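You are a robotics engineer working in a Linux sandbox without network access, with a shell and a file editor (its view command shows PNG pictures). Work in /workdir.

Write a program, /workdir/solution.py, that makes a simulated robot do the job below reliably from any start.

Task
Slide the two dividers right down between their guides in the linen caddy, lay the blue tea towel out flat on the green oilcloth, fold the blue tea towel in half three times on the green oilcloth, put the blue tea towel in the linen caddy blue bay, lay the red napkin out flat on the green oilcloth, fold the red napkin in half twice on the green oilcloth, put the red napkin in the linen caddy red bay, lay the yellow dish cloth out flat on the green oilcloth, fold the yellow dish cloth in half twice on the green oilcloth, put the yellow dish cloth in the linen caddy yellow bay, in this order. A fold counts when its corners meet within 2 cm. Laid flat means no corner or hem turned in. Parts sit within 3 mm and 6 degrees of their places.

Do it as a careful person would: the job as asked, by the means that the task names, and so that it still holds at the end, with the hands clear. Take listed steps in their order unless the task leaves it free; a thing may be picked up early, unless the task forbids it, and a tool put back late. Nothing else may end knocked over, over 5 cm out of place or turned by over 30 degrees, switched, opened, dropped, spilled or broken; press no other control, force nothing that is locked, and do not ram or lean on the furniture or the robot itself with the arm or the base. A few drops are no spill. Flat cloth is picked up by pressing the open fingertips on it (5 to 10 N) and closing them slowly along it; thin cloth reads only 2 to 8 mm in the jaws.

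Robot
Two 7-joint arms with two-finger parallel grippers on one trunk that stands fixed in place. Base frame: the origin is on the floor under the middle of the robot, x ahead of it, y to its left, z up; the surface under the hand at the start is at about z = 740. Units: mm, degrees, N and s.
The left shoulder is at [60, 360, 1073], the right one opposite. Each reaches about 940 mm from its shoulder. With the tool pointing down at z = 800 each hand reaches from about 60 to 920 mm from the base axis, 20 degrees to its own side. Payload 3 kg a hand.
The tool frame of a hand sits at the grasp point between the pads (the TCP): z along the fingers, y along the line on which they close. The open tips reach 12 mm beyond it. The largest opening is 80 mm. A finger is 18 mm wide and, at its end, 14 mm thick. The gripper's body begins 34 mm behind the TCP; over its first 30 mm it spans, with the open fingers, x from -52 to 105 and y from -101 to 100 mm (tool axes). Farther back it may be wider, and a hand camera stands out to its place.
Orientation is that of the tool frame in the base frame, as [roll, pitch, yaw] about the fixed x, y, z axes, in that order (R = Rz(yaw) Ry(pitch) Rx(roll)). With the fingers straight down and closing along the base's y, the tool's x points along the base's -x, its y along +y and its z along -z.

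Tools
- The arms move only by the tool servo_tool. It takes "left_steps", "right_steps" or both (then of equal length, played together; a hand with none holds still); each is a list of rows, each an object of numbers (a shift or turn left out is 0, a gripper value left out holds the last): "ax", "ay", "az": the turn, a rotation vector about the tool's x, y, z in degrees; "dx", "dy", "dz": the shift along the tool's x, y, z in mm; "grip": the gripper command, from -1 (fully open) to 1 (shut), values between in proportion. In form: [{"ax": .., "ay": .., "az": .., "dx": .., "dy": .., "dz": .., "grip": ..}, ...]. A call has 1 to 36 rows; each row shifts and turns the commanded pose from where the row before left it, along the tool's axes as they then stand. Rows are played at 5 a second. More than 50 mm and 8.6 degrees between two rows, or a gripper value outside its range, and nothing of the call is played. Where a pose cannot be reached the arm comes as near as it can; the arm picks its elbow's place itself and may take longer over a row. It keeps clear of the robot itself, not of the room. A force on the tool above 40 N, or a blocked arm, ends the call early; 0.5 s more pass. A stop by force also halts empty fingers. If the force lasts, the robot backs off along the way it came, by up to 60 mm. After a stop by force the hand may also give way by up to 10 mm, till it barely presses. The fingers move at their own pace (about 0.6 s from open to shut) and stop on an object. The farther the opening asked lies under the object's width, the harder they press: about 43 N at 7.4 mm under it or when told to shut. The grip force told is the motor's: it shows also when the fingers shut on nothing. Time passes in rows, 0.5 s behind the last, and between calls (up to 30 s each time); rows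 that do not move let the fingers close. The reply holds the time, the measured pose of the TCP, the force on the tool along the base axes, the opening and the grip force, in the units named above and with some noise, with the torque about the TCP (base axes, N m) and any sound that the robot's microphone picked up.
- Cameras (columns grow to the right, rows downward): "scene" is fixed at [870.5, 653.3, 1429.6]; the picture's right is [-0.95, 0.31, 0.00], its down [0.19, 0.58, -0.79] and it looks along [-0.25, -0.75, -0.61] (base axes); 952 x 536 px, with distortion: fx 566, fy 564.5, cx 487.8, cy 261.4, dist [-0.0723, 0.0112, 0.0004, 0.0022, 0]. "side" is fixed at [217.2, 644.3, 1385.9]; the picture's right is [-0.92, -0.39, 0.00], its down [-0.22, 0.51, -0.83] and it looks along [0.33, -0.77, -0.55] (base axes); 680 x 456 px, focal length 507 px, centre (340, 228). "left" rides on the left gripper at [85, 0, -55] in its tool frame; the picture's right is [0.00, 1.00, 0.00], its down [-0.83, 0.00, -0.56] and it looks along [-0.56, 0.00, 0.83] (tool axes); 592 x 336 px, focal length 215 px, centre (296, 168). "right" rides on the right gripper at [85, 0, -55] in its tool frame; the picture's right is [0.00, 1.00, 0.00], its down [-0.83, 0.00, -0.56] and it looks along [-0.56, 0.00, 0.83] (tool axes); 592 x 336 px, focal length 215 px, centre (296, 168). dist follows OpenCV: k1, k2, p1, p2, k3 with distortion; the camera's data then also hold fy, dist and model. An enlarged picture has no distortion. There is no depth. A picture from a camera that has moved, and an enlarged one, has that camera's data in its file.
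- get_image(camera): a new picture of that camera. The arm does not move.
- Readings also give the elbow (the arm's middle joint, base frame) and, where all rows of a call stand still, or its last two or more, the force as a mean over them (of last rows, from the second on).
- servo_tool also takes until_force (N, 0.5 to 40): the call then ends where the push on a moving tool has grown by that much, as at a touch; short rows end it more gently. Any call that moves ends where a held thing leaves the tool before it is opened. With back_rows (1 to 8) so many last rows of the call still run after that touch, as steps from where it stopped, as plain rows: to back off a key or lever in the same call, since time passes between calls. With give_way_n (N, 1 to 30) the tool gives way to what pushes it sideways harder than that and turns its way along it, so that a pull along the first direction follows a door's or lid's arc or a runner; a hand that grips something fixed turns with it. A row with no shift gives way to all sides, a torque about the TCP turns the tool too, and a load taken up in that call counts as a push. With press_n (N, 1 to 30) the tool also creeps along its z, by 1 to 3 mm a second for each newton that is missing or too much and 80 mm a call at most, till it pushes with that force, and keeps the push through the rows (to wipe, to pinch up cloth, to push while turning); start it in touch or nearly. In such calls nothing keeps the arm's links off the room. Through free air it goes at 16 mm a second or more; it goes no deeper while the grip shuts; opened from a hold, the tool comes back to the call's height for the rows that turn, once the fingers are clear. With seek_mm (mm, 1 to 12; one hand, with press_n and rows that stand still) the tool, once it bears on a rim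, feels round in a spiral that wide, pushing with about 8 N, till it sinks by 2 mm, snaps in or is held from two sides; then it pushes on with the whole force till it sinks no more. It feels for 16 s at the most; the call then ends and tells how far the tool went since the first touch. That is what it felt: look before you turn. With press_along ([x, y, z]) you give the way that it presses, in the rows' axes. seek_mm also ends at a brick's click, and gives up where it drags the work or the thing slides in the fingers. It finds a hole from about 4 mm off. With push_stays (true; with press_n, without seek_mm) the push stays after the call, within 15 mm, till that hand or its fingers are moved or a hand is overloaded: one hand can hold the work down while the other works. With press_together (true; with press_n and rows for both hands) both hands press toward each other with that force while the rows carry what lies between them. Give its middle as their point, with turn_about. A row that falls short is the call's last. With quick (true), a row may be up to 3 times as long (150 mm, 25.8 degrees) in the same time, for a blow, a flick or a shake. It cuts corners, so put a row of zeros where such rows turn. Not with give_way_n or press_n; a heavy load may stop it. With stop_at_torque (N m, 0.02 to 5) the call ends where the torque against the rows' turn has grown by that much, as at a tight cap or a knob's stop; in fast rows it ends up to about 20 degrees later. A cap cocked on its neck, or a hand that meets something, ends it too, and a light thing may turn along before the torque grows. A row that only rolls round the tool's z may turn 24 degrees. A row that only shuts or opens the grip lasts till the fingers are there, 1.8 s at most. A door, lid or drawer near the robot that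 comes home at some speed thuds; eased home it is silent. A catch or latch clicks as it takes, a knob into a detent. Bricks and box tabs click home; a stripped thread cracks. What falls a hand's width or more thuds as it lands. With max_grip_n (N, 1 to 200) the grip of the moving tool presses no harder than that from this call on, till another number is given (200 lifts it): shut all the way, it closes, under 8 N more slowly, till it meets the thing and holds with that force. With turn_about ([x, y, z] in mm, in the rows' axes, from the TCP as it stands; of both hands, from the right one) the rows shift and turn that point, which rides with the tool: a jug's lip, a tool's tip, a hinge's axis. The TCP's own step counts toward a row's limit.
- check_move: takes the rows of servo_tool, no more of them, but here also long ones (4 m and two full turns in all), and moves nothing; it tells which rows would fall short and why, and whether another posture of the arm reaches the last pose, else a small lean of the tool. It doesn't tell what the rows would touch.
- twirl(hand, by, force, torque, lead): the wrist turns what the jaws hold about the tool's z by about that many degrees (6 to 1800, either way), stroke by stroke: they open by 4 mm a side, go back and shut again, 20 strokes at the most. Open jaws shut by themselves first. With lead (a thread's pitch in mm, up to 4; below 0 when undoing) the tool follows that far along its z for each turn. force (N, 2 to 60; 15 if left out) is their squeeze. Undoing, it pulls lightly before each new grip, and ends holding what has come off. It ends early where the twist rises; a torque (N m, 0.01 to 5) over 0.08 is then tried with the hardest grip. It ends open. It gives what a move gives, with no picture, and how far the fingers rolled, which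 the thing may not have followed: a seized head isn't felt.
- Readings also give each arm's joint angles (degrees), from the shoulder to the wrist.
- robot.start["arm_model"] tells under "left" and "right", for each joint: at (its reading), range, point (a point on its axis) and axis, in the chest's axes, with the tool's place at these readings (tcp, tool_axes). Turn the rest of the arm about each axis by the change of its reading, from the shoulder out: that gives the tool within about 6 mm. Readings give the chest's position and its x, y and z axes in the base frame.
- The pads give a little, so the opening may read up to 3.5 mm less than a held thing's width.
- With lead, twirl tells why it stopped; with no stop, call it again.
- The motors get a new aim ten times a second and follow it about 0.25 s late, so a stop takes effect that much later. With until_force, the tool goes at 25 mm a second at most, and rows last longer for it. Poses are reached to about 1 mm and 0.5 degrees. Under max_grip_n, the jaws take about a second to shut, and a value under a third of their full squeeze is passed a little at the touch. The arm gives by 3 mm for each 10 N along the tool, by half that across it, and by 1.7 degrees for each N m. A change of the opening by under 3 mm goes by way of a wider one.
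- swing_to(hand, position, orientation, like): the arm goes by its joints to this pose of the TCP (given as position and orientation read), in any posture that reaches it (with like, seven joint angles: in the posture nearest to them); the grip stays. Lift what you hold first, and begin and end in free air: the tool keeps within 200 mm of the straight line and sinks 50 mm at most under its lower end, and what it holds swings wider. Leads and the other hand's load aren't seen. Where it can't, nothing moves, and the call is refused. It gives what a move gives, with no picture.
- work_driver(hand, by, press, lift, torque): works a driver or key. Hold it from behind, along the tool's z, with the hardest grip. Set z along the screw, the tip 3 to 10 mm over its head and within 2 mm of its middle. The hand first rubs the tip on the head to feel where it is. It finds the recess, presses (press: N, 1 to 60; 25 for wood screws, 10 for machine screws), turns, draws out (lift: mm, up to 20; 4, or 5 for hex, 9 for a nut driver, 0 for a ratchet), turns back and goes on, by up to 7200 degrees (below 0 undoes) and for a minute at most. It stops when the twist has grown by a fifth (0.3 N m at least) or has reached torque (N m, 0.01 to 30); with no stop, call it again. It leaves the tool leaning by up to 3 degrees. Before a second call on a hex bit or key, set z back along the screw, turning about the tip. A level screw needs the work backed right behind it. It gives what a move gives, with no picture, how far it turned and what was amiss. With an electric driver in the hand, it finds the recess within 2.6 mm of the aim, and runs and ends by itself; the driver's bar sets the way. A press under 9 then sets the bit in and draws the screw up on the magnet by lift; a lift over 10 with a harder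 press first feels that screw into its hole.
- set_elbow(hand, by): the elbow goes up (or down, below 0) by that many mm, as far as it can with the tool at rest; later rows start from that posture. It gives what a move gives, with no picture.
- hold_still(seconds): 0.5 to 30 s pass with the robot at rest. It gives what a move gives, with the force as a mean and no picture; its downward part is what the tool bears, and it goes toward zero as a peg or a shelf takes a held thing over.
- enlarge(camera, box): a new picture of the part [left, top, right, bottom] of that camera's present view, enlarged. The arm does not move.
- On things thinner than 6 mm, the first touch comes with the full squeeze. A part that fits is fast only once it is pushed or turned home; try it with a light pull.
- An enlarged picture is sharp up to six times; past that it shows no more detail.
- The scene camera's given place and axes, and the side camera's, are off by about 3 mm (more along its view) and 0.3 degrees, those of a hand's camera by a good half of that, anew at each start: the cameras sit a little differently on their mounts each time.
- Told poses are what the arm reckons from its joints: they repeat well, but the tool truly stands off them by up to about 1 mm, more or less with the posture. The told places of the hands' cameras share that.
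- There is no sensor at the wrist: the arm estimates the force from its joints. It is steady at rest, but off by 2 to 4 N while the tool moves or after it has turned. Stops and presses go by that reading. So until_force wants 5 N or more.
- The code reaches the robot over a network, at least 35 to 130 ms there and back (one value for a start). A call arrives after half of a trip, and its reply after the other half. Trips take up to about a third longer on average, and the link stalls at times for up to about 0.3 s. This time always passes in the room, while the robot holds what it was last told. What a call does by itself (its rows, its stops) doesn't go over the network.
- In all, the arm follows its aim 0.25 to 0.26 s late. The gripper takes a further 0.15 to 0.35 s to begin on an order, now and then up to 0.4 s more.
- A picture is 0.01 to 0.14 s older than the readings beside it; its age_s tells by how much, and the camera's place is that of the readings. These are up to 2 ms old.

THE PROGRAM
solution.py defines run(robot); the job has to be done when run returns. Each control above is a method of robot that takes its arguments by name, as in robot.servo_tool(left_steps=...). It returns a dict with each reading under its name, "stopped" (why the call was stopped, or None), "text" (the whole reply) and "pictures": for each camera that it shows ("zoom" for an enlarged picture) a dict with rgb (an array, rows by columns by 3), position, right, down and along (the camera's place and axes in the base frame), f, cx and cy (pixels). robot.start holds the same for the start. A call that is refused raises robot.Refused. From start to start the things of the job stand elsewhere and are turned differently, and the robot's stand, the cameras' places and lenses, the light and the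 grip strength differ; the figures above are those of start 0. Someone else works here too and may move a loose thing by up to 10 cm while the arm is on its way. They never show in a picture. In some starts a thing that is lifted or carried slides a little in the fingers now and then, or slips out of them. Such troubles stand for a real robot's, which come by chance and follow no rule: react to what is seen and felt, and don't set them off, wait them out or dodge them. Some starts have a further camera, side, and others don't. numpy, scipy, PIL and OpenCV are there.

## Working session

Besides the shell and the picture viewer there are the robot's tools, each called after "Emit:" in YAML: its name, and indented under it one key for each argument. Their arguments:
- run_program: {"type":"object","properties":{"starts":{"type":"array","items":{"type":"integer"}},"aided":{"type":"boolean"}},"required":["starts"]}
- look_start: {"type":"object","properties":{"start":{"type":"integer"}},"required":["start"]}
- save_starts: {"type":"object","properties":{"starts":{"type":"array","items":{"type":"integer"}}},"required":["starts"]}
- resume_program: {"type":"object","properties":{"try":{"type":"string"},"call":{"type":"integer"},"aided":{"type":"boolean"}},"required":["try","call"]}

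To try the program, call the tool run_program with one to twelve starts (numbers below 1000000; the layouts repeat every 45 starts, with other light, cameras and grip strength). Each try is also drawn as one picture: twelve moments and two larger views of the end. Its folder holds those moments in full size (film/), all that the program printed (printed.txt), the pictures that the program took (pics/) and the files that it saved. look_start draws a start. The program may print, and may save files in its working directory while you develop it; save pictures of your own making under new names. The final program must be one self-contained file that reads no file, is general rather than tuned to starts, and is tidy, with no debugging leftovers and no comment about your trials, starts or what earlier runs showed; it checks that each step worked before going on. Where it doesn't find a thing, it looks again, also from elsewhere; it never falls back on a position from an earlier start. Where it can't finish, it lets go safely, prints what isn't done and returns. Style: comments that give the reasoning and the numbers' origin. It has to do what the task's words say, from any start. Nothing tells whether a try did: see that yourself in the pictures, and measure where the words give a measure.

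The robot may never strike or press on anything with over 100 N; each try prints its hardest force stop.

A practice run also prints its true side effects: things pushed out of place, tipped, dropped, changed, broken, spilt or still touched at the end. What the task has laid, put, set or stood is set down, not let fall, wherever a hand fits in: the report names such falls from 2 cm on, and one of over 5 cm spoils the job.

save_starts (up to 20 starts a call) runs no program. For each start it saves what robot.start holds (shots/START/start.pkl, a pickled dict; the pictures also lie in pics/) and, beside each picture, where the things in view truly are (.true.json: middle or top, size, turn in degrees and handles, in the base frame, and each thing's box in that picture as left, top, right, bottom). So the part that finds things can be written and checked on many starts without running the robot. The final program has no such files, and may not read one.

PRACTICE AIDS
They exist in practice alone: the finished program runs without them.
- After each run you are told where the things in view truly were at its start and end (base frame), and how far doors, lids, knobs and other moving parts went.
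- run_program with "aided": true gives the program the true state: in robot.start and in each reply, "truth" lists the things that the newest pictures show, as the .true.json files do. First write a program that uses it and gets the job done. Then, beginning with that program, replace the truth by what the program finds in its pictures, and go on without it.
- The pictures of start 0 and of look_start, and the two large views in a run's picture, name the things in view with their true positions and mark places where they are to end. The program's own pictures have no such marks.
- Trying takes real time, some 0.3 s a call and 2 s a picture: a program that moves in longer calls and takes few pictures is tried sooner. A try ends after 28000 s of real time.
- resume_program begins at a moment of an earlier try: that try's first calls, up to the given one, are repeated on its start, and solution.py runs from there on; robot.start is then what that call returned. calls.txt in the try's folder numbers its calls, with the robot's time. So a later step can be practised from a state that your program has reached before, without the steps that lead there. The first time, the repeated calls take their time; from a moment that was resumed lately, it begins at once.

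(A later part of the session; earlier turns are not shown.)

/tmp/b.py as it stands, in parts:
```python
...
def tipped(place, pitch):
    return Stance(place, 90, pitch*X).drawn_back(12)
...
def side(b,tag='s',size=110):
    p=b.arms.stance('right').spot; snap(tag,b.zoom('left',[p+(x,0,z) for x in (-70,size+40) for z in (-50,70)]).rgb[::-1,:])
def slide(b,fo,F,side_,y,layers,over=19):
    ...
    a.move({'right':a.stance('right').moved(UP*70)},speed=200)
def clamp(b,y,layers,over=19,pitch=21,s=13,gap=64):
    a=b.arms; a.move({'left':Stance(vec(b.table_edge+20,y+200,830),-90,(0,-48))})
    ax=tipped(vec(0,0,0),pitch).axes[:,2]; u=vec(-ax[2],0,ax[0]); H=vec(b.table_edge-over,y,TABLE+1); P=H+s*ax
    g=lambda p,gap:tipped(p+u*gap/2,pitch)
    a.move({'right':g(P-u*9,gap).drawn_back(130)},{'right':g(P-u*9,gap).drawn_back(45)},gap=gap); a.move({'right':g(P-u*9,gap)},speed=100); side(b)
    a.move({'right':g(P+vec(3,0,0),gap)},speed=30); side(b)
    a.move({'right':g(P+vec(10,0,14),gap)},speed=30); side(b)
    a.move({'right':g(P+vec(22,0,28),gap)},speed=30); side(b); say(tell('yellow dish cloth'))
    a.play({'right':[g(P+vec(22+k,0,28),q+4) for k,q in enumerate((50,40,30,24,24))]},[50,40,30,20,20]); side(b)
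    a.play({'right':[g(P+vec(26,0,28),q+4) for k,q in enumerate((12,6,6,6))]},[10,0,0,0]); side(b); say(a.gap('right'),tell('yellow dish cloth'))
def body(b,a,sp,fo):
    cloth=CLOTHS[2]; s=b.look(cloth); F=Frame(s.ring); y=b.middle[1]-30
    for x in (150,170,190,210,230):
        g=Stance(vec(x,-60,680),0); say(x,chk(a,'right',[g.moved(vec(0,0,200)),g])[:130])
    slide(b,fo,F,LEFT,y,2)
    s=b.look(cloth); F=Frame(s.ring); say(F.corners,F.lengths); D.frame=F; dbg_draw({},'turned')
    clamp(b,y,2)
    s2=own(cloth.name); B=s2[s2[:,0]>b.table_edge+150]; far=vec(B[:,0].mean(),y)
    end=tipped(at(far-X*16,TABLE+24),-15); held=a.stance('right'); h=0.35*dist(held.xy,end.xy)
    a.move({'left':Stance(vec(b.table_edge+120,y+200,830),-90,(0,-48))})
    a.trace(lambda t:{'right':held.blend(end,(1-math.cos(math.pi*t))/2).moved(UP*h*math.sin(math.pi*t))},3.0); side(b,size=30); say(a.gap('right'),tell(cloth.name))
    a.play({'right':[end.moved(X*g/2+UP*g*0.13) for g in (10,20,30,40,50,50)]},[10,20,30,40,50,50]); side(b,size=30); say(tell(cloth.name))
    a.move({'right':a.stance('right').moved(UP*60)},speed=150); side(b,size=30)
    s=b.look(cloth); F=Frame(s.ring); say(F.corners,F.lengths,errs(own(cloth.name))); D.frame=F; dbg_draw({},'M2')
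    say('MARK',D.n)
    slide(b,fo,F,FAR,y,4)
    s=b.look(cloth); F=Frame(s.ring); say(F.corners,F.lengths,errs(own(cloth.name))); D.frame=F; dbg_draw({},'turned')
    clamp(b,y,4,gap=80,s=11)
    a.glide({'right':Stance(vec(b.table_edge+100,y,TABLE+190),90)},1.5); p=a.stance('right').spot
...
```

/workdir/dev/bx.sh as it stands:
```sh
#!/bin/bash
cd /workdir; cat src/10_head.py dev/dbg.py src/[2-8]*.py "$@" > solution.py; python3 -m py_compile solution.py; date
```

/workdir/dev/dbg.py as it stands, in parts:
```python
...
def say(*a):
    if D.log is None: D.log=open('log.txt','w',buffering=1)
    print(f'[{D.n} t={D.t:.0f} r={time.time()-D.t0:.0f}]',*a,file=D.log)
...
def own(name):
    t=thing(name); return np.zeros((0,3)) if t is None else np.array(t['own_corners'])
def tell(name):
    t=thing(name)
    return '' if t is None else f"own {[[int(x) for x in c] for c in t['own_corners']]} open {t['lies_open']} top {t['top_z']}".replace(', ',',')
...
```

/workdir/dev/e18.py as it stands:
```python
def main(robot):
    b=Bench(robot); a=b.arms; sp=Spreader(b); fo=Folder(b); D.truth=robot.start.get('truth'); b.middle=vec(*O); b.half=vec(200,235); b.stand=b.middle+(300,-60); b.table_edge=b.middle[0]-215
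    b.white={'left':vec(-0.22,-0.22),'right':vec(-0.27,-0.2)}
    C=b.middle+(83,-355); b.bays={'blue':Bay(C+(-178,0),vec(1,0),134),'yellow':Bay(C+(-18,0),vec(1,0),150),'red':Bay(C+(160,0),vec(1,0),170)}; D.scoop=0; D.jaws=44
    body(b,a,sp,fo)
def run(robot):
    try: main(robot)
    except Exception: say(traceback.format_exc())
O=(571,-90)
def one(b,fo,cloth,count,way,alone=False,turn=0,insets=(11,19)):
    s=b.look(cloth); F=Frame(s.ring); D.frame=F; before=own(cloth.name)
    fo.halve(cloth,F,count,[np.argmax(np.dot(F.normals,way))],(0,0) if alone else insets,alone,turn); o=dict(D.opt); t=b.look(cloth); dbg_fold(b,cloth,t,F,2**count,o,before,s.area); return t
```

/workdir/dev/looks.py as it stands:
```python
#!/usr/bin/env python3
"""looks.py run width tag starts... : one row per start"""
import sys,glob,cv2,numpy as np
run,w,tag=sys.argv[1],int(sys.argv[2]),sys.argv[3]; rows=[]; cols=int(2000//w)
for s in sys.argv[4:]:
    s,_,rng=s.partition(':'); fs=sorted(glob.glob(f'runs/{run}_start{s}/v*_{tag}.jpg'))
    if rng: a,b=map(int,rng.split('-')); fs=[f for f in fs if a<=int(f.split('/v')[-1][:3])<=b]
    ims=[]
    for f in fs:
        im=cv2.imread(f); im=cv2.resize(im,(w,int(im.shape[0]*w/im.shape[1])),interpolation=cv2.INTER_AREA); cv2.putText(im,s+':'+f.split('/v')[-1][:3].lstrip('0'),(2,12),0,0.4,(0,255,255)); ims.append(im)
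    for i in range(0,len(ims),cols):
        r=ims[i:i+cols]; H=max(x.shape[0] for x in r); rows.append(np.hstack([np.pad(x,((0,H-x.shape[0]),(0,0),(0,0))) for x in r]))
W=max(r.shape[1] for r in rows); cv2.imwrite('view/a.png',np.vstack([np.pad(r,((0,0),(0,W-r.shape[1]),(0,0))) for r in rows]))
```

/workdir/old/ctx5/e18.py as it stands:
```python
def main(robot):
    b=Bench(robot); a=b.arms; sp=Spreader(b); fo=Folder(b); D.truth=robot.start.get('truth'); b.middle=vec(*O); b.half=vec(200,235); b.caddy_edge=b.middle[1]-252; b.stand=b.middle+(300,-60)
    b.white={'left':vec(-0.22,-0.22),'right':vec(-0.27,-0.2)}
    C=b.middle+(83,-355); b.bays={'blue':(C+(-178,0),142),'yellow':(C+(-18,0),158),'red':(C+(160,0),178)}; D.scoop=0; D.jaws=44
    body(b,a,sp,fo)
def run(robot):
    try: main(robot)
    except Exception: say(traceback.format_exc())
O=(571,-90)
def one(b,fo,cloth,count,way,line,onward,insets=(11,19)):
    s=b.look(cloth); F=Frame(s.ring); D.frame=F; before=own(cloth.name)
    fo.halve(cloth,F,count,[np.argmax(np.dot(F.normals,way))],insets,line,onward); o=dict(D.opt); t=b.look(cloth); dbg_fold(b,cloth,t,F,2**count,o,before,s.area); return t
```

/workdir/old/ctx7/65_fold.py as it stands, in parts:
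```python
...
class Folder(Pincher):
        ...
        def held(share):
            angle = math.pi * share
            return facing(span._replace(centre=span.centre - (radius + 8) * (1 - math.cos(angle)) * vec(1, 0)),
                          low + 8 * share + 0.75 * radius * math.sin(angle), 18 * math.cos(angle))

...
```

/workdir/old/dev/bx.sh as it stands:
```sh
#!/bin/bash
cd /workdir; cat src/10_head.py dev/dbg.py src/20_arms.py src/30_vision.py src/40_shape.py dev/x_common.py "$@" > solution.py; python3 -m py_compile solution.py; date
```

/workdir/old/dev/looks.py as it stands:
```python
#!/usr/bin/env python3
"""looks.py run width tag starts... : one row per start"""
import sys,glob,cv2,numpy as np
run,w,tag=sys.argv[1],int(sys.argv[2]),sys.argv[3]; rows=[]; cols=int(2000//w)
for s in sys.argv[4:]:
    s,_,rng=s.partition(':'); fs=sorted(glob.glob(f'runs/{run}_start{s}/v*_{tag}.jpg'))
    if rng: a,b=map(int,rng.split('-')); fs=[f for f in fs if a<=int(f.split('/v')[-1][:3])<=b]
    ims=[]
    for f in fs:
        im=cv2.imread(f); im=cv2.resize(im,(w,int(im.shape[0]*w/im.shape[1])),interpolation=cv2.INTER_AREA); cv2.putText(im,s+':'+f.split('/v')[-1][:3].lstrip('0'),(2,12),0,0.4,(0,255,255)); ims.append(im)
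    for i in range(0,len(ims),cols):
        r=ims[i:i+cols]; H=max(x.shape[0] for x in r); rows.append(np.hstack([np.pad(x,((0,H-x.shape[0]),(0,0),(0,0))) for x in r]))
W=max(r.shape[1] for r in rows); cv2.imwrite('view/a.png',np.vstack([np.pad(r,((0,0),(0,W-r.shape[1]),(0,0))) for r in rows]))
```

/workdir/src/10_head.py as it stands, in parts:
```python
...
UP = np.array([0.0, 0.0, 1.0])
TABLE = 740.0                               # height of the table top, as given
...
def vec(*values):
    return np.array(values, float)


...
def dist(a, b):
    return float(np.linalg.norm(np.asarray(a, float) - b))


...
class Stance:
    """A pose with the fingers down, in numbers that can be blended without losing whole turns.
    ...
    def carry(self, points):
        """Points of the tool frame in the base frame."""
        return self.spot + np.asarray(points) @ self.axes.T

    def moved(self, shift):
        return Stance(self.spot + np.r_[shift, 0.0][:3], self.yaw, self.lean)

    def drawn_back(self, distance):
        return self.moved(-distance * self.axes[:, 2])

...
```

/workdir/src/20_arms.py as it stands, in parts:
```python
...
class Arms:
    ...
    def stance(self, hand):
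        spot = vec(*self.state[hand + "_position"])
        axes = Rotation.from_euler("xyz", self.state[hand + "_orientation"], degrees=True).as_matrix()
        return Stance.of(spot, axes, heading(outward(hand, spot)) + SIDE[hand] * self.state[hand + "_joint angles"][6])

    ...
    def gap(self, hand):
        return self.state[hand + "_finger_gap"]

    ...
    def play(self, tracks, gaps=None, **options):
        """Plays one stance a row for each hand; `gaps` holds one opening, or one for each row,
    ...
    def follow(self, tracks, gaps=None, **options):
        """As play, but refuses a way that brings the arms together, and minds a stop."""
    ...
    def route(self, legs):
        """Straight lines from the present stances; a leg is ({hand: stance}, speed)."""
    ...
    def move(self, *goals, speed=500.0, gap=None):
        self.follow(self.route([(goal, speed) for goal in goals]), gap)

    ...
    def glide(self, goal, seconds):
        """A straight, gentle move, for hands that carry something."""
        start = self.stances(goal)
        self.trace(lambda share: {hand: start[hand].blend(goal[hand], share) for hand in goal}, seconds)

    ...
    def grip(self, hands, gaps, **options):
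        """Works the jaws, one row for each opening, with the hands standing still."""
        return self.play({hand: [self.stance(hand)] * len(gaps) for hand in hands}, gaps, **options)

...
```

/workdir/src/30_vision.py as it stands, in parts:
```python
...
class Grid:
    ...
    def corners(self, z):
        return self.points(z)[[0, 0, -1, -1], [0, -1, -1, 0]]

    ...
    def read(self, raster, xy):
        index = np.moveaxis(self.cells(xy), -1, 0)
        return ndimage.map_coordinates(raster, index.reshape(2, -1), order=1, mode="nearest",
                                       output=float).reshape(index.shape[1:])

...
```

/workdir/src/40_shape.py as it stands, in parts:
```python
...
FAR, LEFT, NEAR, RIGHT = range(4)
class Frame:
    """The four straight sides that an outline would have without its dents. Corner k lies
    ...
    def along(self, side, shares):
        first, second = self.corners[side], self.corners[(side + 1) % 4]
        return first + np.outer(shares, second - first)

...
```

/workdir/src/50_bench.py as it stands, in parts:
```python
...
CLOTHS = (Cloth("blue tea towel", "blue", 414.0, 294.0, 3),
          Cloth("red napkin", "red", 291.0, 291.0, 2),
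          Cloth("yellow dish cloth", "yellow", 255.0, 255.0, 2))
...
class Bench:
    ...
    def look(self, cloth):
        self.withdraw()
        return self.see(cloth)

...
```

Emit:
resume_program:
  try: "041_start2"
  call: 82
  aided: true

```text
start 2: the program ran to its end; ended at 178 s after 33 calls; force stops 0; side effects: yellow cloth is still touched; picture: runs/060_start2/film.png
truly, at the start (base frame, mm): divider middle [811.0, -151.0, 769.0], turned 84.0 degrees; divider middle [861.0, -156.0, 769.0], turned 84.0 degrees; blue tea towel middle [615.0, -114.0, 760.0], its own corners [[560.0, -213.0, 744.0], [562.0, -102.0, 741.0], [629.0, -16.0, 744.0], [755.0, -165.0, 744.0]], 24% lying open; green oilcloth top [571.0, -90.0, 740.0], turned 90.0 degrees; linen caddy blue bay top [476.0, -445.0, 746.0], turned 90.0 degrees; red napkin middle [495.0, 218.0, 762.0], its own corners [[505.0, 165.0, 741.0], [589.0, 242.0, 764.0], [503.0, 341.0, 741.0], [396.0, 175.0, 741.0]], 30% lying open; linen caddy red bay top [814.0, -445.0, 746.0], turned 90.0 degrees; yellow dish cloth middle [748.0, 254.0, 756.0], its own corners [[835.0, 309.0, 748.0], [780.0, 308.0, 742.0], [731.0, 193.0, 744.0], [767.0, 137.0, 750.0]], 29% lying open; linen caddy yellow bay top [636.0, -445.0, 746.0], turned 90.0 degrees; linen caddy middle [654.0, -445.0, 762.0], turned -90.0 degrees; green baguette pizza middle [566.0, 461.0, 761.0], turned 88.0 degrees; serving board middle [566.0, 495.0, 746.0], turned 90.0 degrees; red baguette pizza middle [566.0, 529.0, 761.0], turned 93.0 degrees; divider stand middle [836.0, -154.0, 750.0], turned 84.0 degrees
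truly, at the end (base frame, mm): divider middle [811.0, -151.0, 769.0], turned 84.0 degrees; divider middle [861.0, -156.0, 769.0], turned 84.0 degrees; blue tea towel middle [693.0, -432.0, 773.0], its own corners [[665.0, -505.0, 747.0], [632.0, -417.0, 747.0], [706.0, -440.0, 747.0], [760.0, -506.0, 747.0]], 19% lying open; green oilcloth top [571.0, -90.0, 740.0], turned 90.0 degrees; linen caddy blue bay top [476.0, -445.0, 746.0], turned 90.0 degrees; red napkin middle [495.0, 218.0, 762.0], its own corners [[505.0, 165.0, 741.0], [589.0, 242.0, 764.0], [503.0, 341.0, 741.0], [396.0, 175.0, 741.0]], 30% lying open; linen caddy red bay top [814.0, -445.0, 746.0], turned 90.0 degrees; yellow dish cloth middle [534.0, -122.0, 750.0], its own corners [[593.0, -183.0, 747.0], [593.0, -182.0, 741.0], [572.0, -179.0, 781.0], [587.0, -144.0, 744.0]], 26% lying open; divider stand middle [836.0, -154.0, 750.0], turned 84.0 degrees; linen caddy middle [654.0, -445.0, 762.0], turned -90.0 degrees; green baguette pizza middle [566.0, 461.0, 761.0], turned 88.0 degrees; serving board middle [566.0, 495.0, 746.0], turned 90.0 degrees
```

```bash
cd /workdir && cat runs/060_start2/log.txt | cut -c1-260; python3 dev/looks.py 060 333 '*' 2
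```

```text
[2 t=0 r=2] look 1 0.51 own [[493,-232,746],[494,-233,741],[493,23,741],[492,15,747]] open 0.51 top 752.0
[2 t=0 r=2] 150 right hand would fall short: row 2 (row 2: the arm would meet the robot's body; short by 78.0 mm and 0.0 degrees; no clear posture
[2 t=0 r=3] 170 right hand would fall short: row 2 (row 2: the arm would meet the robot's body; short by 76.0 mm and 0.0 degrees; no clear posture
[2 t=0 r=4] 190 right hand would fall short: row 2 (row 2: the arm would meet the robot's body; short by 16.0 mm and 0.0 degrees; no clear posture
[2 t=0 r=4] 210 right hand would fall short: row 2 (row 2: the arm would meet the robot's body; short by 16.0 mm and 0.0 degrees; no clear posture
[2 t=0 r=5] 230 right hand would fall short: row 2 (row 2: the arm would meet the robot's body; short by 16.0 mm and 0.0 degrees; no clear posture
[5 t=147 r=12] bear ['z2.6 lack0.4 f2.6']
[6 t=150 r=22] slid 90.00072074075882 -0.0007207407588225578 -2.4999999999999774 own [[593,-183,746],[594,-183,741],[341,-181,731],[347,-183,748]] open 0.51 top 753.0
[9 t=157 r=28] elbow right [5.6, 19.3, 1.9, 84.8, 2.3, 98.9, 7.4]
[11 t=157 r=29] look 1 0.49 own [[593,-183,746],[593,-182,741],[341,-182,731],[346,-183,748]] open 0.51 top 753.0
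[11 t=157 r=29] [[ 595.  -184. ]
 [ 596.6  -56.1]
 [ 350.1  -54.7]
 [ 349.5 -184.6]] [127.9 246.4 129.8 245.5]
[11 t=157 r=29] act turned  [4. 0. 0. 4.]
[21 t=169 r=47] own [[593,-183,746],[593,-182,741],[340,-171,752],[353,-175,765]] open 0.49 top 773.0
[25 t=173 r=56] 2.6 own [[593,-183,746],[593,-182,741],[343,-173,759],[360,-178,767]] open 0.48 top 773.0
[28 t=178 r=72] 2.6 own [[593,-183,747],[593,-182,741],[572,-178,781],[587,-144,744]] open 0.26 top 781.0
[28 t=178 r=72] Traceback (most recent call last):
  File "solution.py", line 2275, in run
    try: main(robot)
         ~~~~^^^^^^^
  File "solution.py", line 2273, in main
    body(b,a,sp,fo)
    ~~~~^^^^^^^^^^^
  File "solution.py", line 2322, in body
    a.play({'right':[end.moved(X*g/2+UP*g*0.13) for g in (10,20,30,40,50,50)]},[10,20,30,40,50,50]); side(b,size=30); say(tell(cloth.name))
                               ~~~~~^~~~~~~~~~
ValueError: operands could not be broadcast together with shapes (2,) (3,) 
```

View /workdir/view/a.png

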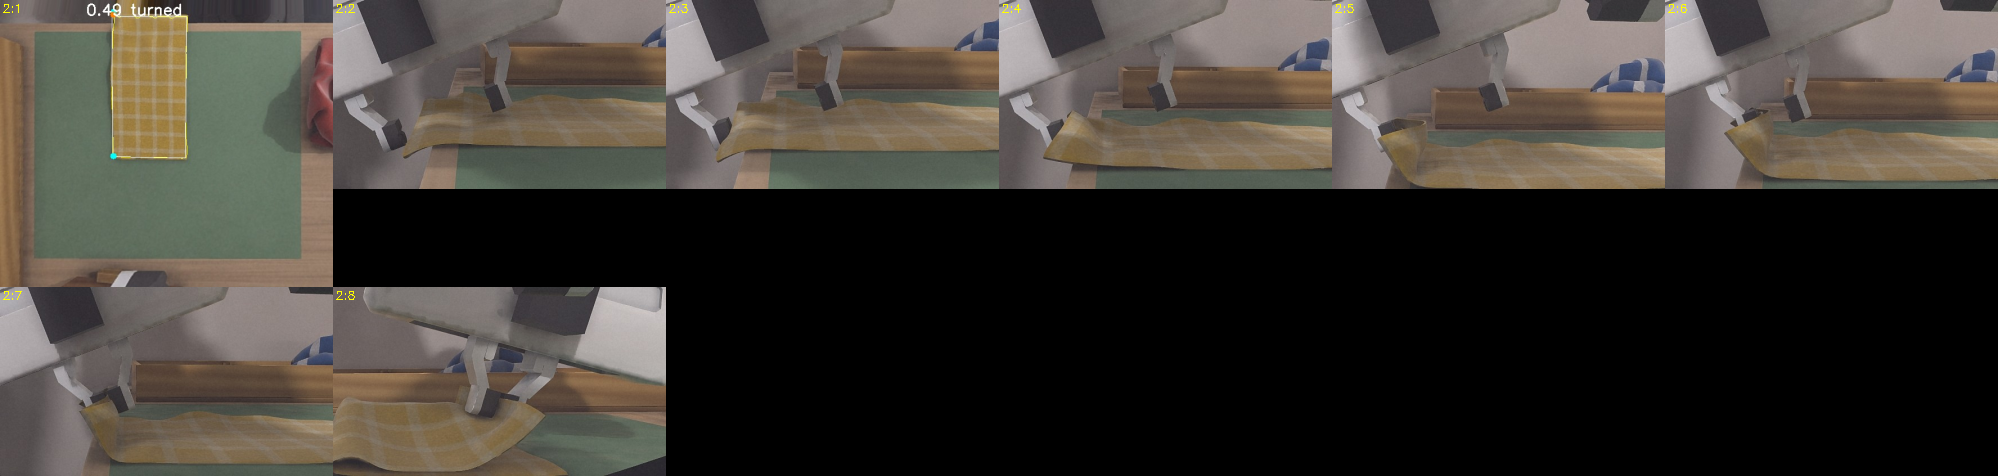

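```bash
cd /workdir && sed -i 's/end.moved(X\*g\/2+UP\*g\*0.13)/end.moved(vec(g\/2,0,g*0.13))/' /tmp/b.py && dev/bx.sh dev/e18.py /tmp/b.py
```

```text
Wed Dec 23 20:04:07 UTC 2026
```

Emit:
resume_program:
  try: "041_start2"
  call: 82
  aided: true

```text
start 2: the program ran to its end; ended at 234 s after 77 calls; force stops 0; side effects: none; picture: runs/061_start2/film.png
truly, at the start (base frame, mm): divider middle [811.0, -151.0, 769.0], turned 84.0 degrees; divider middle [861.0, -156.0, 769.0], turned 84.0 degrees; blue tea towel middle [615.0, -114.0, 760.0], its own corners [[560.0, -213.0, 744.0], [562.0, -102.0, 741.0], [629.0, -16.0, 744.0], [755.0, -165.0, 744.0]], 24% lying open; green oilcloth top [571.0, -90.0, 740.0], turned 90.0 degrees; linen caddy blue bay top [476.0, -445.0, 746.0], turned 90.0 degrees; red napkin middle [495.0, 218.0, 762.0], its own corners [[505.0, 165.0, 741.0], [589.0, 242.0, 764.0], [503.0, 341.0, 741.0], [396.0, 175.0, 741.0]], 30% lying open; linen caddy red bay top [814.0, -445.0, 746.0], turned 90.0 degrees; yellow dish cloth middle [748.0, 254.0, 756.0], its own corners [[835.0, 309.0, 748.0], [780.0, 308.0, 742.0], [731.0, 193.0, 744.0], [767.0, 137.0, 750.0]], 29% lying open; linen caddy yellow bay top [636.0, -445.0, 746.0], turned 90.0 degrees; linen caddy middle [654.0, -445.0, 762.0], turned -90.0 degrees; green baguette pizza middle [566.0, 461.0, 761.0], turned 88.0 degrees; serving board middle [566.0, 495.0, 746.0], turned 90.0 degrees; red baguette pizza middle [566.0, 529.0, 761.0], turned 93.0 degrees; divider stand middle [836.0, -154.0, 750.0], turned 84.0 degrees
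truly, at the end (base frame, mm): divider middle [811.0, -151.0, 769.0], turned 84.0 degrees; divider middle [861.0, -156.0, 769.0], turned 84.0 degrees; blue tea towel middle [693.0, -432.0, 773.0], its own corners [[665.0, -505.0, 747.0], [632.0, -417.0, 747.0], [706.0, -440.0, 747.0], [760.0, -506.0, 747.0]], 19% lying open; green oilcloth top [571.0, -90.0, 740.0], turned 90.0 degrees; linen caddy blue bay top [476.0, -445.0, 746.0], turned 90.0 degrees; red napkin middle [495.0, 218.0, 762.0], its own corners [[505.0, 165.0, 741.0], [589.0, 242.0, 764.0], [503.0, 341.0, 741.0], [396.0, 175.0, 741.0]], 30% lying open; linen caddy red bay top [814.0, -445.0, 746.0], turned 90.0 degrees; yellow dish cloth middle [474.0, -111.0, 745.0], its own corners [[415.0, -51.0, 745.0], [417.0, -52.0, 741.0], [416.0, -50.0, 747.0], [434.0, -85.0, 744.0]], 27% lying open; linen caddy yellow bay top [636.0, -445.0, 746.0], turned 90.0 degrees; linen caddy middle [654.0, -445.0, 762.0], turned -90.0 degrees; divider stand middle [836.0, -154.0, 750.0], turned 84.0 degrees
```

```bash
cd /workdir && tail -n +14 runs/061_start2/log.txt | cut -c1-200; python3 dev/looks.py 061 400 '*' 2:4-30
```

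```text
 [ 349.1 -183.7]] [127.9 245.1 129.5 244.3]
[12 t=157 r=27] act turned  [4. 0. 0. 3.]
[22 t=170 r=44] own [[591,-183,747],[592,-182,741],[339,-169,748],[351,-173,766]] open 0.49 top 773.0
[26 t=173 r=53] 2.6 own [[591,-183,747],[592,-182,741],[342,-173,759],[360,-178,768]] open 0.49 top 773.0
[29 t=178 r=68] 2.6 own [[591,-183,747],[592,-182,741],[583,-181,778],[578,-141,744]] open 0.26 top 779.0
[31 t=180 r=72] own [[591,-183,746],[592,-182,741],[596,-179,746],[582,-141,744]] open 0.26 top 772.0
[36 t=185 r=78] look 11 0.25 own [[591,-183,746],[592,-182,741],[596,-179,746],[582,-141,744]] open 0.26 top 772.0
[36 t=185 r=78] [[ 597.3 -182.6]
 [ 600.   -52.8]
 [ 469.   -55.4]
 [ 476.2 -185.8]] [129.8 131.  130.7 121.1] [1, 5, 6, 40, 42, 43]
[36 t=185 r=78] act M2  [5. 4. 6. 4.]
[36 t=185 r=78] MARK 36
[39 t=190 r=85] bear ['z5.3 lack0.7 f4.0']
[41 t=196 r=106] slid 181.20412893960088 -1.2041289396008779 -2.8000000000000456 own [[349,-51,749],[348,-50,741],[338,-56,751],[359,-88,744]] open 0.26 top 763.0
[44 t=203 r=114] elbow right [5.4, 19.3, 2.0, 84.7, 2.2, 99.0, 7.2]
[46 t=203 r=115] look 12 0.23 own [[347,-50,745],[346,-50,740],[336,-56,745],[358,-88,744]] open 0.26 top 764.0
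[46 t=203 r=115] [[ 462.6 -180.2]
 [ 459.7  -50.2]
 [ 349.   -48.5]
 [ 349.  -176.9]] [130.1 110.7 128.4 113.6] [1, 12, 13, 39, 40, 40]
[46 t=203 r=115] act turned  [7. 3. 1. 3.]
[56 t=215 r=135] own [[353,-52,761],[348,-54,754],[343,-57,768],[366,-91,753]] open 0.24 top 783.0
[60 t=219 r=147] 4.1 own [[359,-53,766],[352,-56,759],[362,-54,788],[371,-87,759]] open 0.23 top 789.0
[63 t=223 r=162] 4.1 own [[459,-52,925],[433,-59,924],[493,-73,943],[455,-85,917]] open 0.09 top 947.0
[66 t=227 r=177] own [[450,-51,775],[438,-54,771],[481,-61,793],[452,-86,766]] open 0.21 top 796.0
[72 t=234 r=188] look 22 0.25 own [[415,-51,745],[417,-52,741],[416,-50,747],[434,-85,744]] open 0.27 top 761.0
[72 t=234 r=188] [[ 540.  -179.2]
 [ 540.4  -48.5]
 [ 415.1  -49.7]
 [ 412.  -176.4]] [130.7 125.3 126.8 128. ] [1, 2, 2, 37, 39, 39]
[72 t=234 r=188] act laid  [5. 3. 3. 2.]
```

View /workdir/view/a.png

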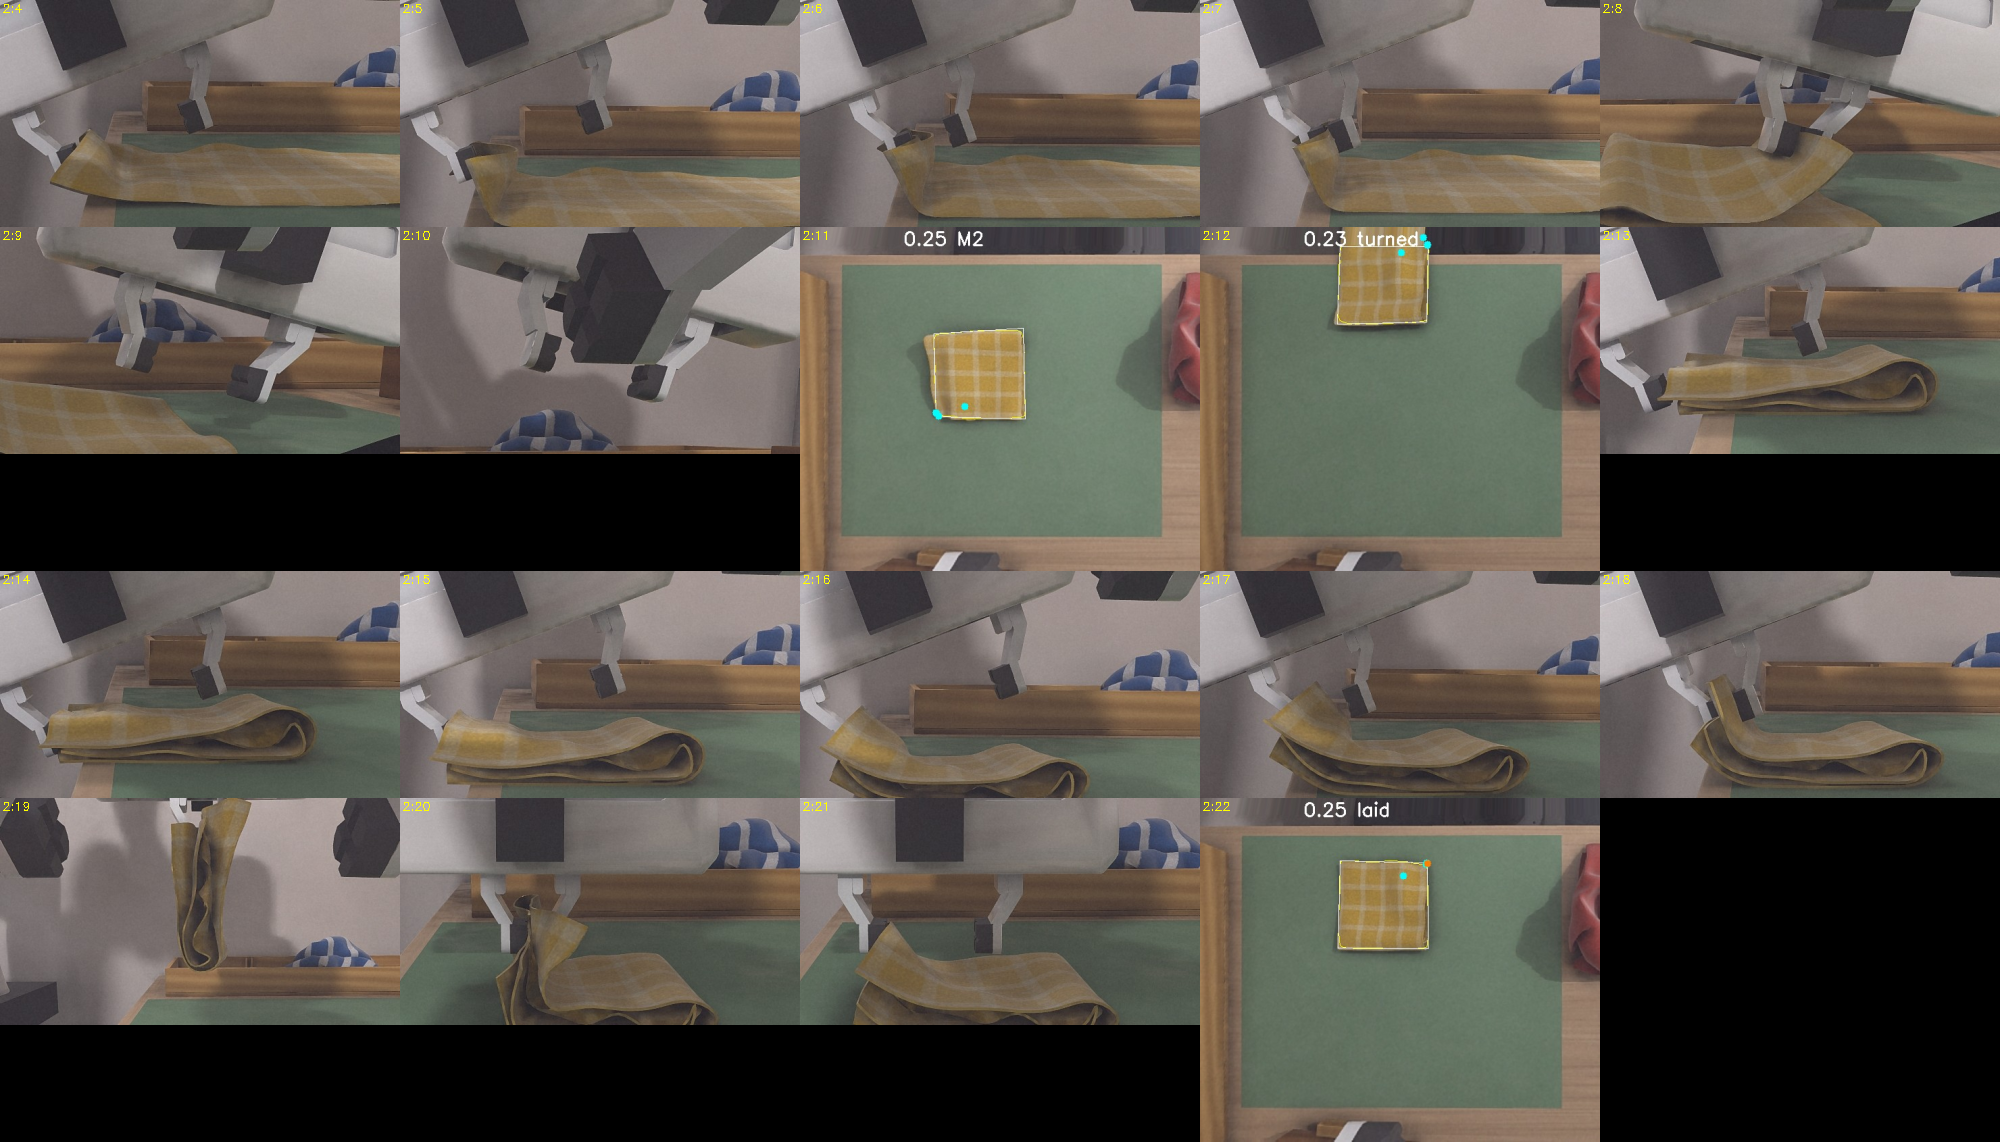

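```bash
cd /workdir && python3 - <<'E'
s=open('/tmp/b.py').read()
s=s[:s.index('def clamp(')]+'''
def clamp(b,y,layers,over=19,pitch=21,s=13,gap=64):
    a=b.arms
    ax=tipped(vec(0,0,0),pitch).axes[:,2]; u=vec(-ax[2],0,ax[0]); H=vec(b.table_edge-over,y,TABLE+1); P=H+s*ax
    g=lambda p,gap:tipped(p+u*gap/2,pitch)
    a.move({'right':g(P-u*9,gap).drawn_back(100)},{'right':g(P-u*9,gap).drawn_back(45)},gap=gap)
    a.follow(a.route([({'right':g(P-u*9,gap)},100)]+[({'right':g(P+vec(x,0,z),gap)},40) for x,z in ((3,0),(10,14),(22,28))]),gap)
    a.play({'right':[g(P+vec(22+min(k,4),0,28),q+4) for k,q in enumerate((56,46,36,26,16,8,6,6))]},[50,40,30,20,10,0,0,0]); say(a.gap('right'),tell('yellow dish cloth'))
def body(b,a,sp,fo):
    cloth=CLOTHS[2]; y=b.middle[1]-30; name=cloth.name
    for f,trials in ((0.28,((21,.35),(40,.35),(0,.35))),(0.5,((40,.35),(21,.35),(21,.25),(21,.48)))):
        s=b.look(cloth); F=Frame(s.ring)
        if f==0.28: slide(b,fo,F,LEFT,y,2)
        else:
            F.centre=F.along(FAR,[.5])[0]+F.normals[NEAR]*127; F.corners[2:]=F.corners[[1,0]]+F.normals[NEAR]*255; slide(b,fo,F,NEAR,y,2)
        a.move({'left':Stance(vec(b.table_edge+120,y+200,830),-90,(0,-48))})
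        yh=y-127*(0.5-f); clamp(b,yh,2); held=a.stance('right'); far=b.table_edge-19+255+2
        for pitch,hf in trials:
            end=vec(far-16,yh,TABLE+24); st=held.carry([0,0,12]); h=hf*dist(st[:2],end[:2])
            cur=lambda t:{'right':tipped(st+(end-st)*(1-math.cos(math.pi*t))/2+UP*h*math.sin(math.pi*t),np.interp(t,(0,0.25,0.8,1),(21,pitch,pitch,0)))}
            t0=0
            for t1 in (0.3,0.5,0.7,0.85):
                a.follow({'right':[cur(t) for t in np.linspace(t0,t1,4)[1:]]}); t0=t1
                c=own(name); c=c[np.argsort(-c[:,2])][:2] if t1<0.8 else c[2:]; c=own(name)[2:]-a.stance('right').spot; say(f,pitch,hf,t1,np.round(c).astype(int).tolist())
                if t1 in (0.5,0.85): side(b,size=30)
            a.follow({'right':[cur(t) for t in np.linspace(t0,0,12)[1:]]})
        a.glide({'right':held.moved(vec(-3,0,-10))},0.5); a.grip(['right'],[60]); a.move({'right':a.stance('right').drawn_back(70)},speed=150); say(tell(name))
'''
open('/tmp/b.py','w').write(s)
E
dev/bx.sh dev/e18.py /tmp/b.py
```

```text
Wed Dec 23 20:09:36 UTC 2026
```

Emit:
resume_program:
  try: "041_start2"
  call: 82
  aided: true

```text
start 2: the program ran to its end; ended at 160 s after 11 calls; force stops 0; side effects: yellow cloth is still touched; picture: runs/062_start2/film.png
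truly, at the start (base frame, mm): divider middle [811.0, -151.0, 769.0], turned 84.0 degrees; divider middle [861.0, -156.0, 769.0], turned 84.0 degrees; blue tea towel middle [615.0, -114.0, 760.0], its own corners [[560.0, -213.0, 744.0], [562.0, -102.0, 741.0], [629.0, -16.0, 744.0], [755.0, -165.0, 744.0]], 24% lying open; green oilcloth top [571.0, -90.0, 740.0], turned 90.0 degrees; linen caddy blue bay top [476.0, -445.0, 746.0], turned 90.0 degrees; red napkin middle [495.0, 218.0, 762.0], its own corners [[505.0, 165.0, 741.0], [589.0, 242.0, 764.0], [503.0, 341.0, 741.0], [396.0, 175.0, 741.0]], 30% lying open; linen caddy red bay top [814.0, -445.0, 746.0], turned 90.0 degrees; yellow dish cloth middle [748.0, 254.0, 756.0], its own corners [[835.0, 309.0, 748.0], [780.0, 308.0, 742.0], [731.0, 193.0, 744.0], [767.0, 137.0, 750.0]], 29% lying open; linen caddy yellow bay top [636.0, -445.0, 746.0], turned 90.0 degrees; linen caddy middle [654.0, -445.0, 762.0], turned -90.0 degrees; green baguette pizza middle [566.0, 461.0, 761.0], turned 88.0 degrees; serving board middle [566.0, 495.0, 746.0], turned 90.0 degrees; red baguette pizza middle [566.0, 529.0, 761.0], turned 93.0 degrees; divider stand middle [836.0, -154.0, 750.0], turned 84.0 degrees
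truly, at the end (base frame, mm): divider middle [811.0, -151.0, 769.0], turned 84.0 degrees; divider middle [861.0, -156.0, 769.0], turned 84.0 degrees; blue tea towel middle [693.0, -432.0, 773.0], its own corners [[665.0, -505.0, 747.0], [632.0, -417.0, 747.0], [706.0, -440.0, 747.0], [760.0, -506.0, 747.0]], 19% lying open; green oilcloth top [571.0, -90.0, 740.0], turned 90.0 degrees; linen caddy blue bay top [476.0, -445.0, 746.0], turned 90.0 degrees; red napkin middle [495.0, 218.0, 762.0], its own corners [[505.0, 165.0, 741.0], [589.0, 242.0, 764.0], [503.0, 341.0, 741.0], [396.0, 175.0, 741.0]], 30% lying open; linen caddy red bay top [814.0, -445.0, 746.0], turned 90.0 degrees; yellow dish cloth middle [469.0, -123.0, 744.0], its own corners [[592.0, -183.0, 746.0], [592.0, -183.0, 741.0], [355.0, -172.0, 775.0], [374.0, -174.0, 777.0]], 49% lying open; linen caddy yellow bay top [636.0, -445.0, 746.0], turned 90.0 degrees; green baguette pizza middle [566.0, 461.0, 761.0], turned 88.0 degrees; linen caddy middle [654.0, -445.0, 762.0], turned -90.0 degrees; serving board middle [566.0, 495.0, 746.0], turned 90.0 degrees; divider stand middle [836.0, -154.0, 750.0], turned 84.0 degrees
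```

```bash
cd /workdir && cat runs/062_start2/log.txt | cut -c1-200 | sed 's/^\[[^]]*\] //'; python3 dev/looks.py 062 333 '*' 2
```

```text
look 1 0.50 own [[493,-232,746],[494,-233,741],[493,23,741],[492,15,747]] open 0.51 top 752.0
bear ['z2.4 lack0.6 f2.7']
slid 90.0006494459127 -0.0006494459126997754 -2.700000000000023 own [[592,-184,746],[592,-183,741],[340,-181,731],[346,-182,748]] open 0.51 top 752.0
2.9 own [[592,-183,746],[592,-183,741],[355,-172,775],[374,-174,777]] open 0.49 top 777.0
Traceback (most recent call last):
  File "solution.py", line 2275, in run
    try: main(robot)
         ~~~~^^^^^^^
  File "solution.py", line 2273, in main
    body(b,a,sp,fo)
    ~~~~^^^^^^^^^^^
  File "solution.py", line 2323, in body
    a.follow({'right':[cur(t) for t in np.linspace(t0,t1,4)[1:]]}); t0=t1
    ~~~~~~~~^^^^^^^^^^^^^^^^^^^^^^^^^^^^^^^^^^^^^^^^^^^^^^^^^^^^^^
  File "solution.py", line 339, in follow
    if room_between({**now, **dict(zip(tracks, stances))}) < room:
       ~~~~~~~~~~~~^^^^^^^^^^^^^^^^^^^^^^^^^^^^^^^^^^^^^^^
  File "solution.py", line 269, in room_between
    (a, ra), (b, rb) = (balls_of(hand, stances[hand]) for hand in HANDS)
    ^^^^^^^^^^^^^^^^
  File "solution.py", line 269, in <genexpr>
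    (a, ra), (b, rb) = (balls_of(hand, stances[hand]) for hand in HANDS)
                        ~~~~~~~~^^^^^^^^^^^^^^^^^^^^^
  File "solution.py", line 258, in balls_of
    wrist = wrist_of(hand, stance)
  File "solution.py", line 226, in wrist_of
    axis = stance.axes[:, 2]
           ^^^^^^^^^^^
AttributeError: 'dict' object has no attribute 'axes'
Traceback (most recent call last):
  File "/workdir/dev/looks.py", line 13, in <module>
    W=max(r.shape[1] for r in rows); cv2.imwrite('view/a.png',np.vstack([np.pad(r,((0,0),(0,W-r.shape[1]),(0,0))) for r in rows]))
ValueError: max() iterable argument is empty
```

View /workdir/view/a.png

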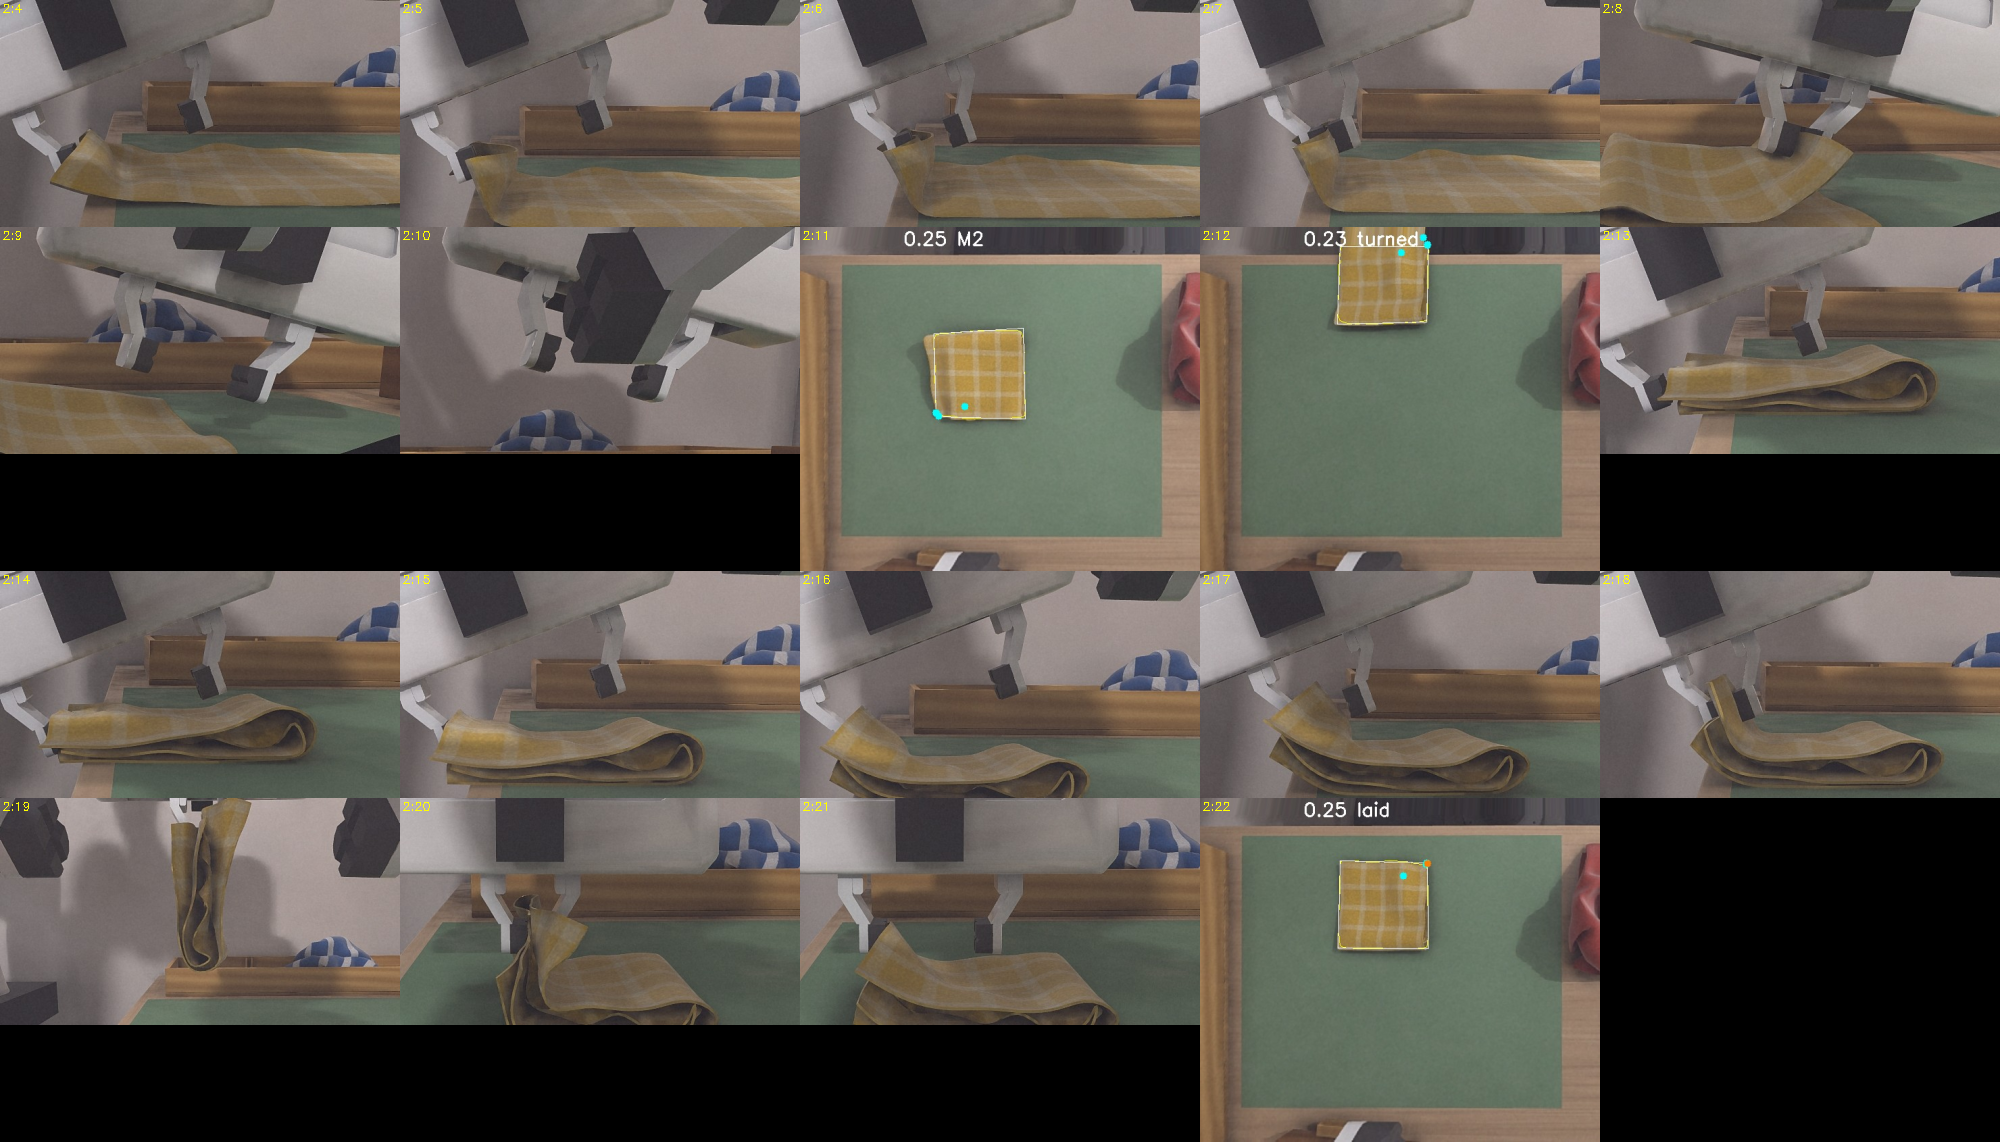

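```bash
cd /workdir && sed -i "s/\[cur(t) for t in/[cur(t)['right'] for t in/g" /tmp/b.py && dev/bx.sh dev/e18.py /tmp/b.py
```

```text
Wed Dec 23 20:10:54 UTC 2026
```

Emit:
resume_program:
  try: "041_start2"
  call: 82
  aided: true

```text
start 2: the program ran to its end; ended at 251 s after 79 calls; force stops 0; side effects: none; picture: runs/063_start2/film.png
truly, at the start (base frame, mm): divider middle [811.0, -151.0, 769.0], turned 84.0 degrees; divider middle [861.0, -156.0, 769.0], turned 84.0 degrees; blue tea towel middle [615.0, -114.0, 760.0], its own corners [[560.0, -213.0, 744.0], [562.0, -102.0, 741.0], [629.0, -16.0, 744.0], [755.0, -165.0, 744.0]], 24% lying open; green oilcloth top [571.0, -90.0, 740.0], turned 90.0 degrees; linen caddy blue bay top [476.0, -445.0, 746.0], turned 90.0 degrees; red napkin middle [495.0, 218.0, 762.0], its own corners [[505.0, 165.0, 741.0], [589.0, 242.0, 764.0], [503.0, 341.0, 741.0], [396.0, 175.0, 741.0]], 30% lying open; linen caddy red bay top [814.0, -445.0, 746.0], turned 90.0 degrees; yellow dish cloth middle [748.0, 254.0, 756.0], its own corners [[835.0, 309.0, 748.0], [780.0, 308.0, 742.0], [731.0, 193.0, 744.0], [767.0, 137.0, 750.0]], 29% lying open; linen caddy yellow bay top [636.0, -445.0, 746.0], turned 90.0 degrees; linen caddy middle [654.0, -445.0, 762.0], turned -90.0 degrees; green baguette pizza middle [566.0, 461.0, 761.0], turned 88.0 degrees; serving board middle [566.0, 495.0, 746.0], turned 90.0 degrees; red baguette pizza middle [566.0, 529.0, 761.0], turned 93.0 degrees; divider stand middle [836.0, -154.0, 750.0], turned 84.0 degrees
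truly, at the end (base frame, mm): divider middle [811.0, -151.0, 769.0], turned 84.0 degrees; divider middle [861.0, -156.0, 769.0], turned 84.0 degrees; blue tea towel middle [693.0, -432.0, 773.0], its own corners [[665.0, -505.0, 747.0], [632.0, -417.0, 747.0], [706.0, -440.0, 747.0], [760.0, -506.0, 747.0]], 19% lying open; green oilcloth top [571.0, -90.0, 740.0], turned 90.0 degrees; linen caddy blue bay top [476.0, -445.0, 746.0], turned 90.0 degrees; red napkin middle [495.0, 218.0, 761.0], its own corners [[505.0, 165.0, 741.0], [589.0, 242.0, 764.0], [503.0, 341.0, 741.0], [396.0, 175.0, 741.0]], 30% lying open; linen caddy red bay top [814.0, -445.0, 746.0], turned 90.0 degrees; yellow dish cloth middle [479.0, -121.0, 745.0], its own corners [[591.0, -183.0, 747.0], [591.0, -183.0, 741.0], [339.0, -169.0, 732.0], [456.0, -112.0, 744.0]], 47% lying open; green baguette pizza middle [566.0, 461.0, 761.0], turned 88.0 degrees; serving board middle [566.0, 495.0, 746.0], turned 90.0 degrees; divider stand middle [836.0, -154.0, 750.0], turned 84.0 degrees
```

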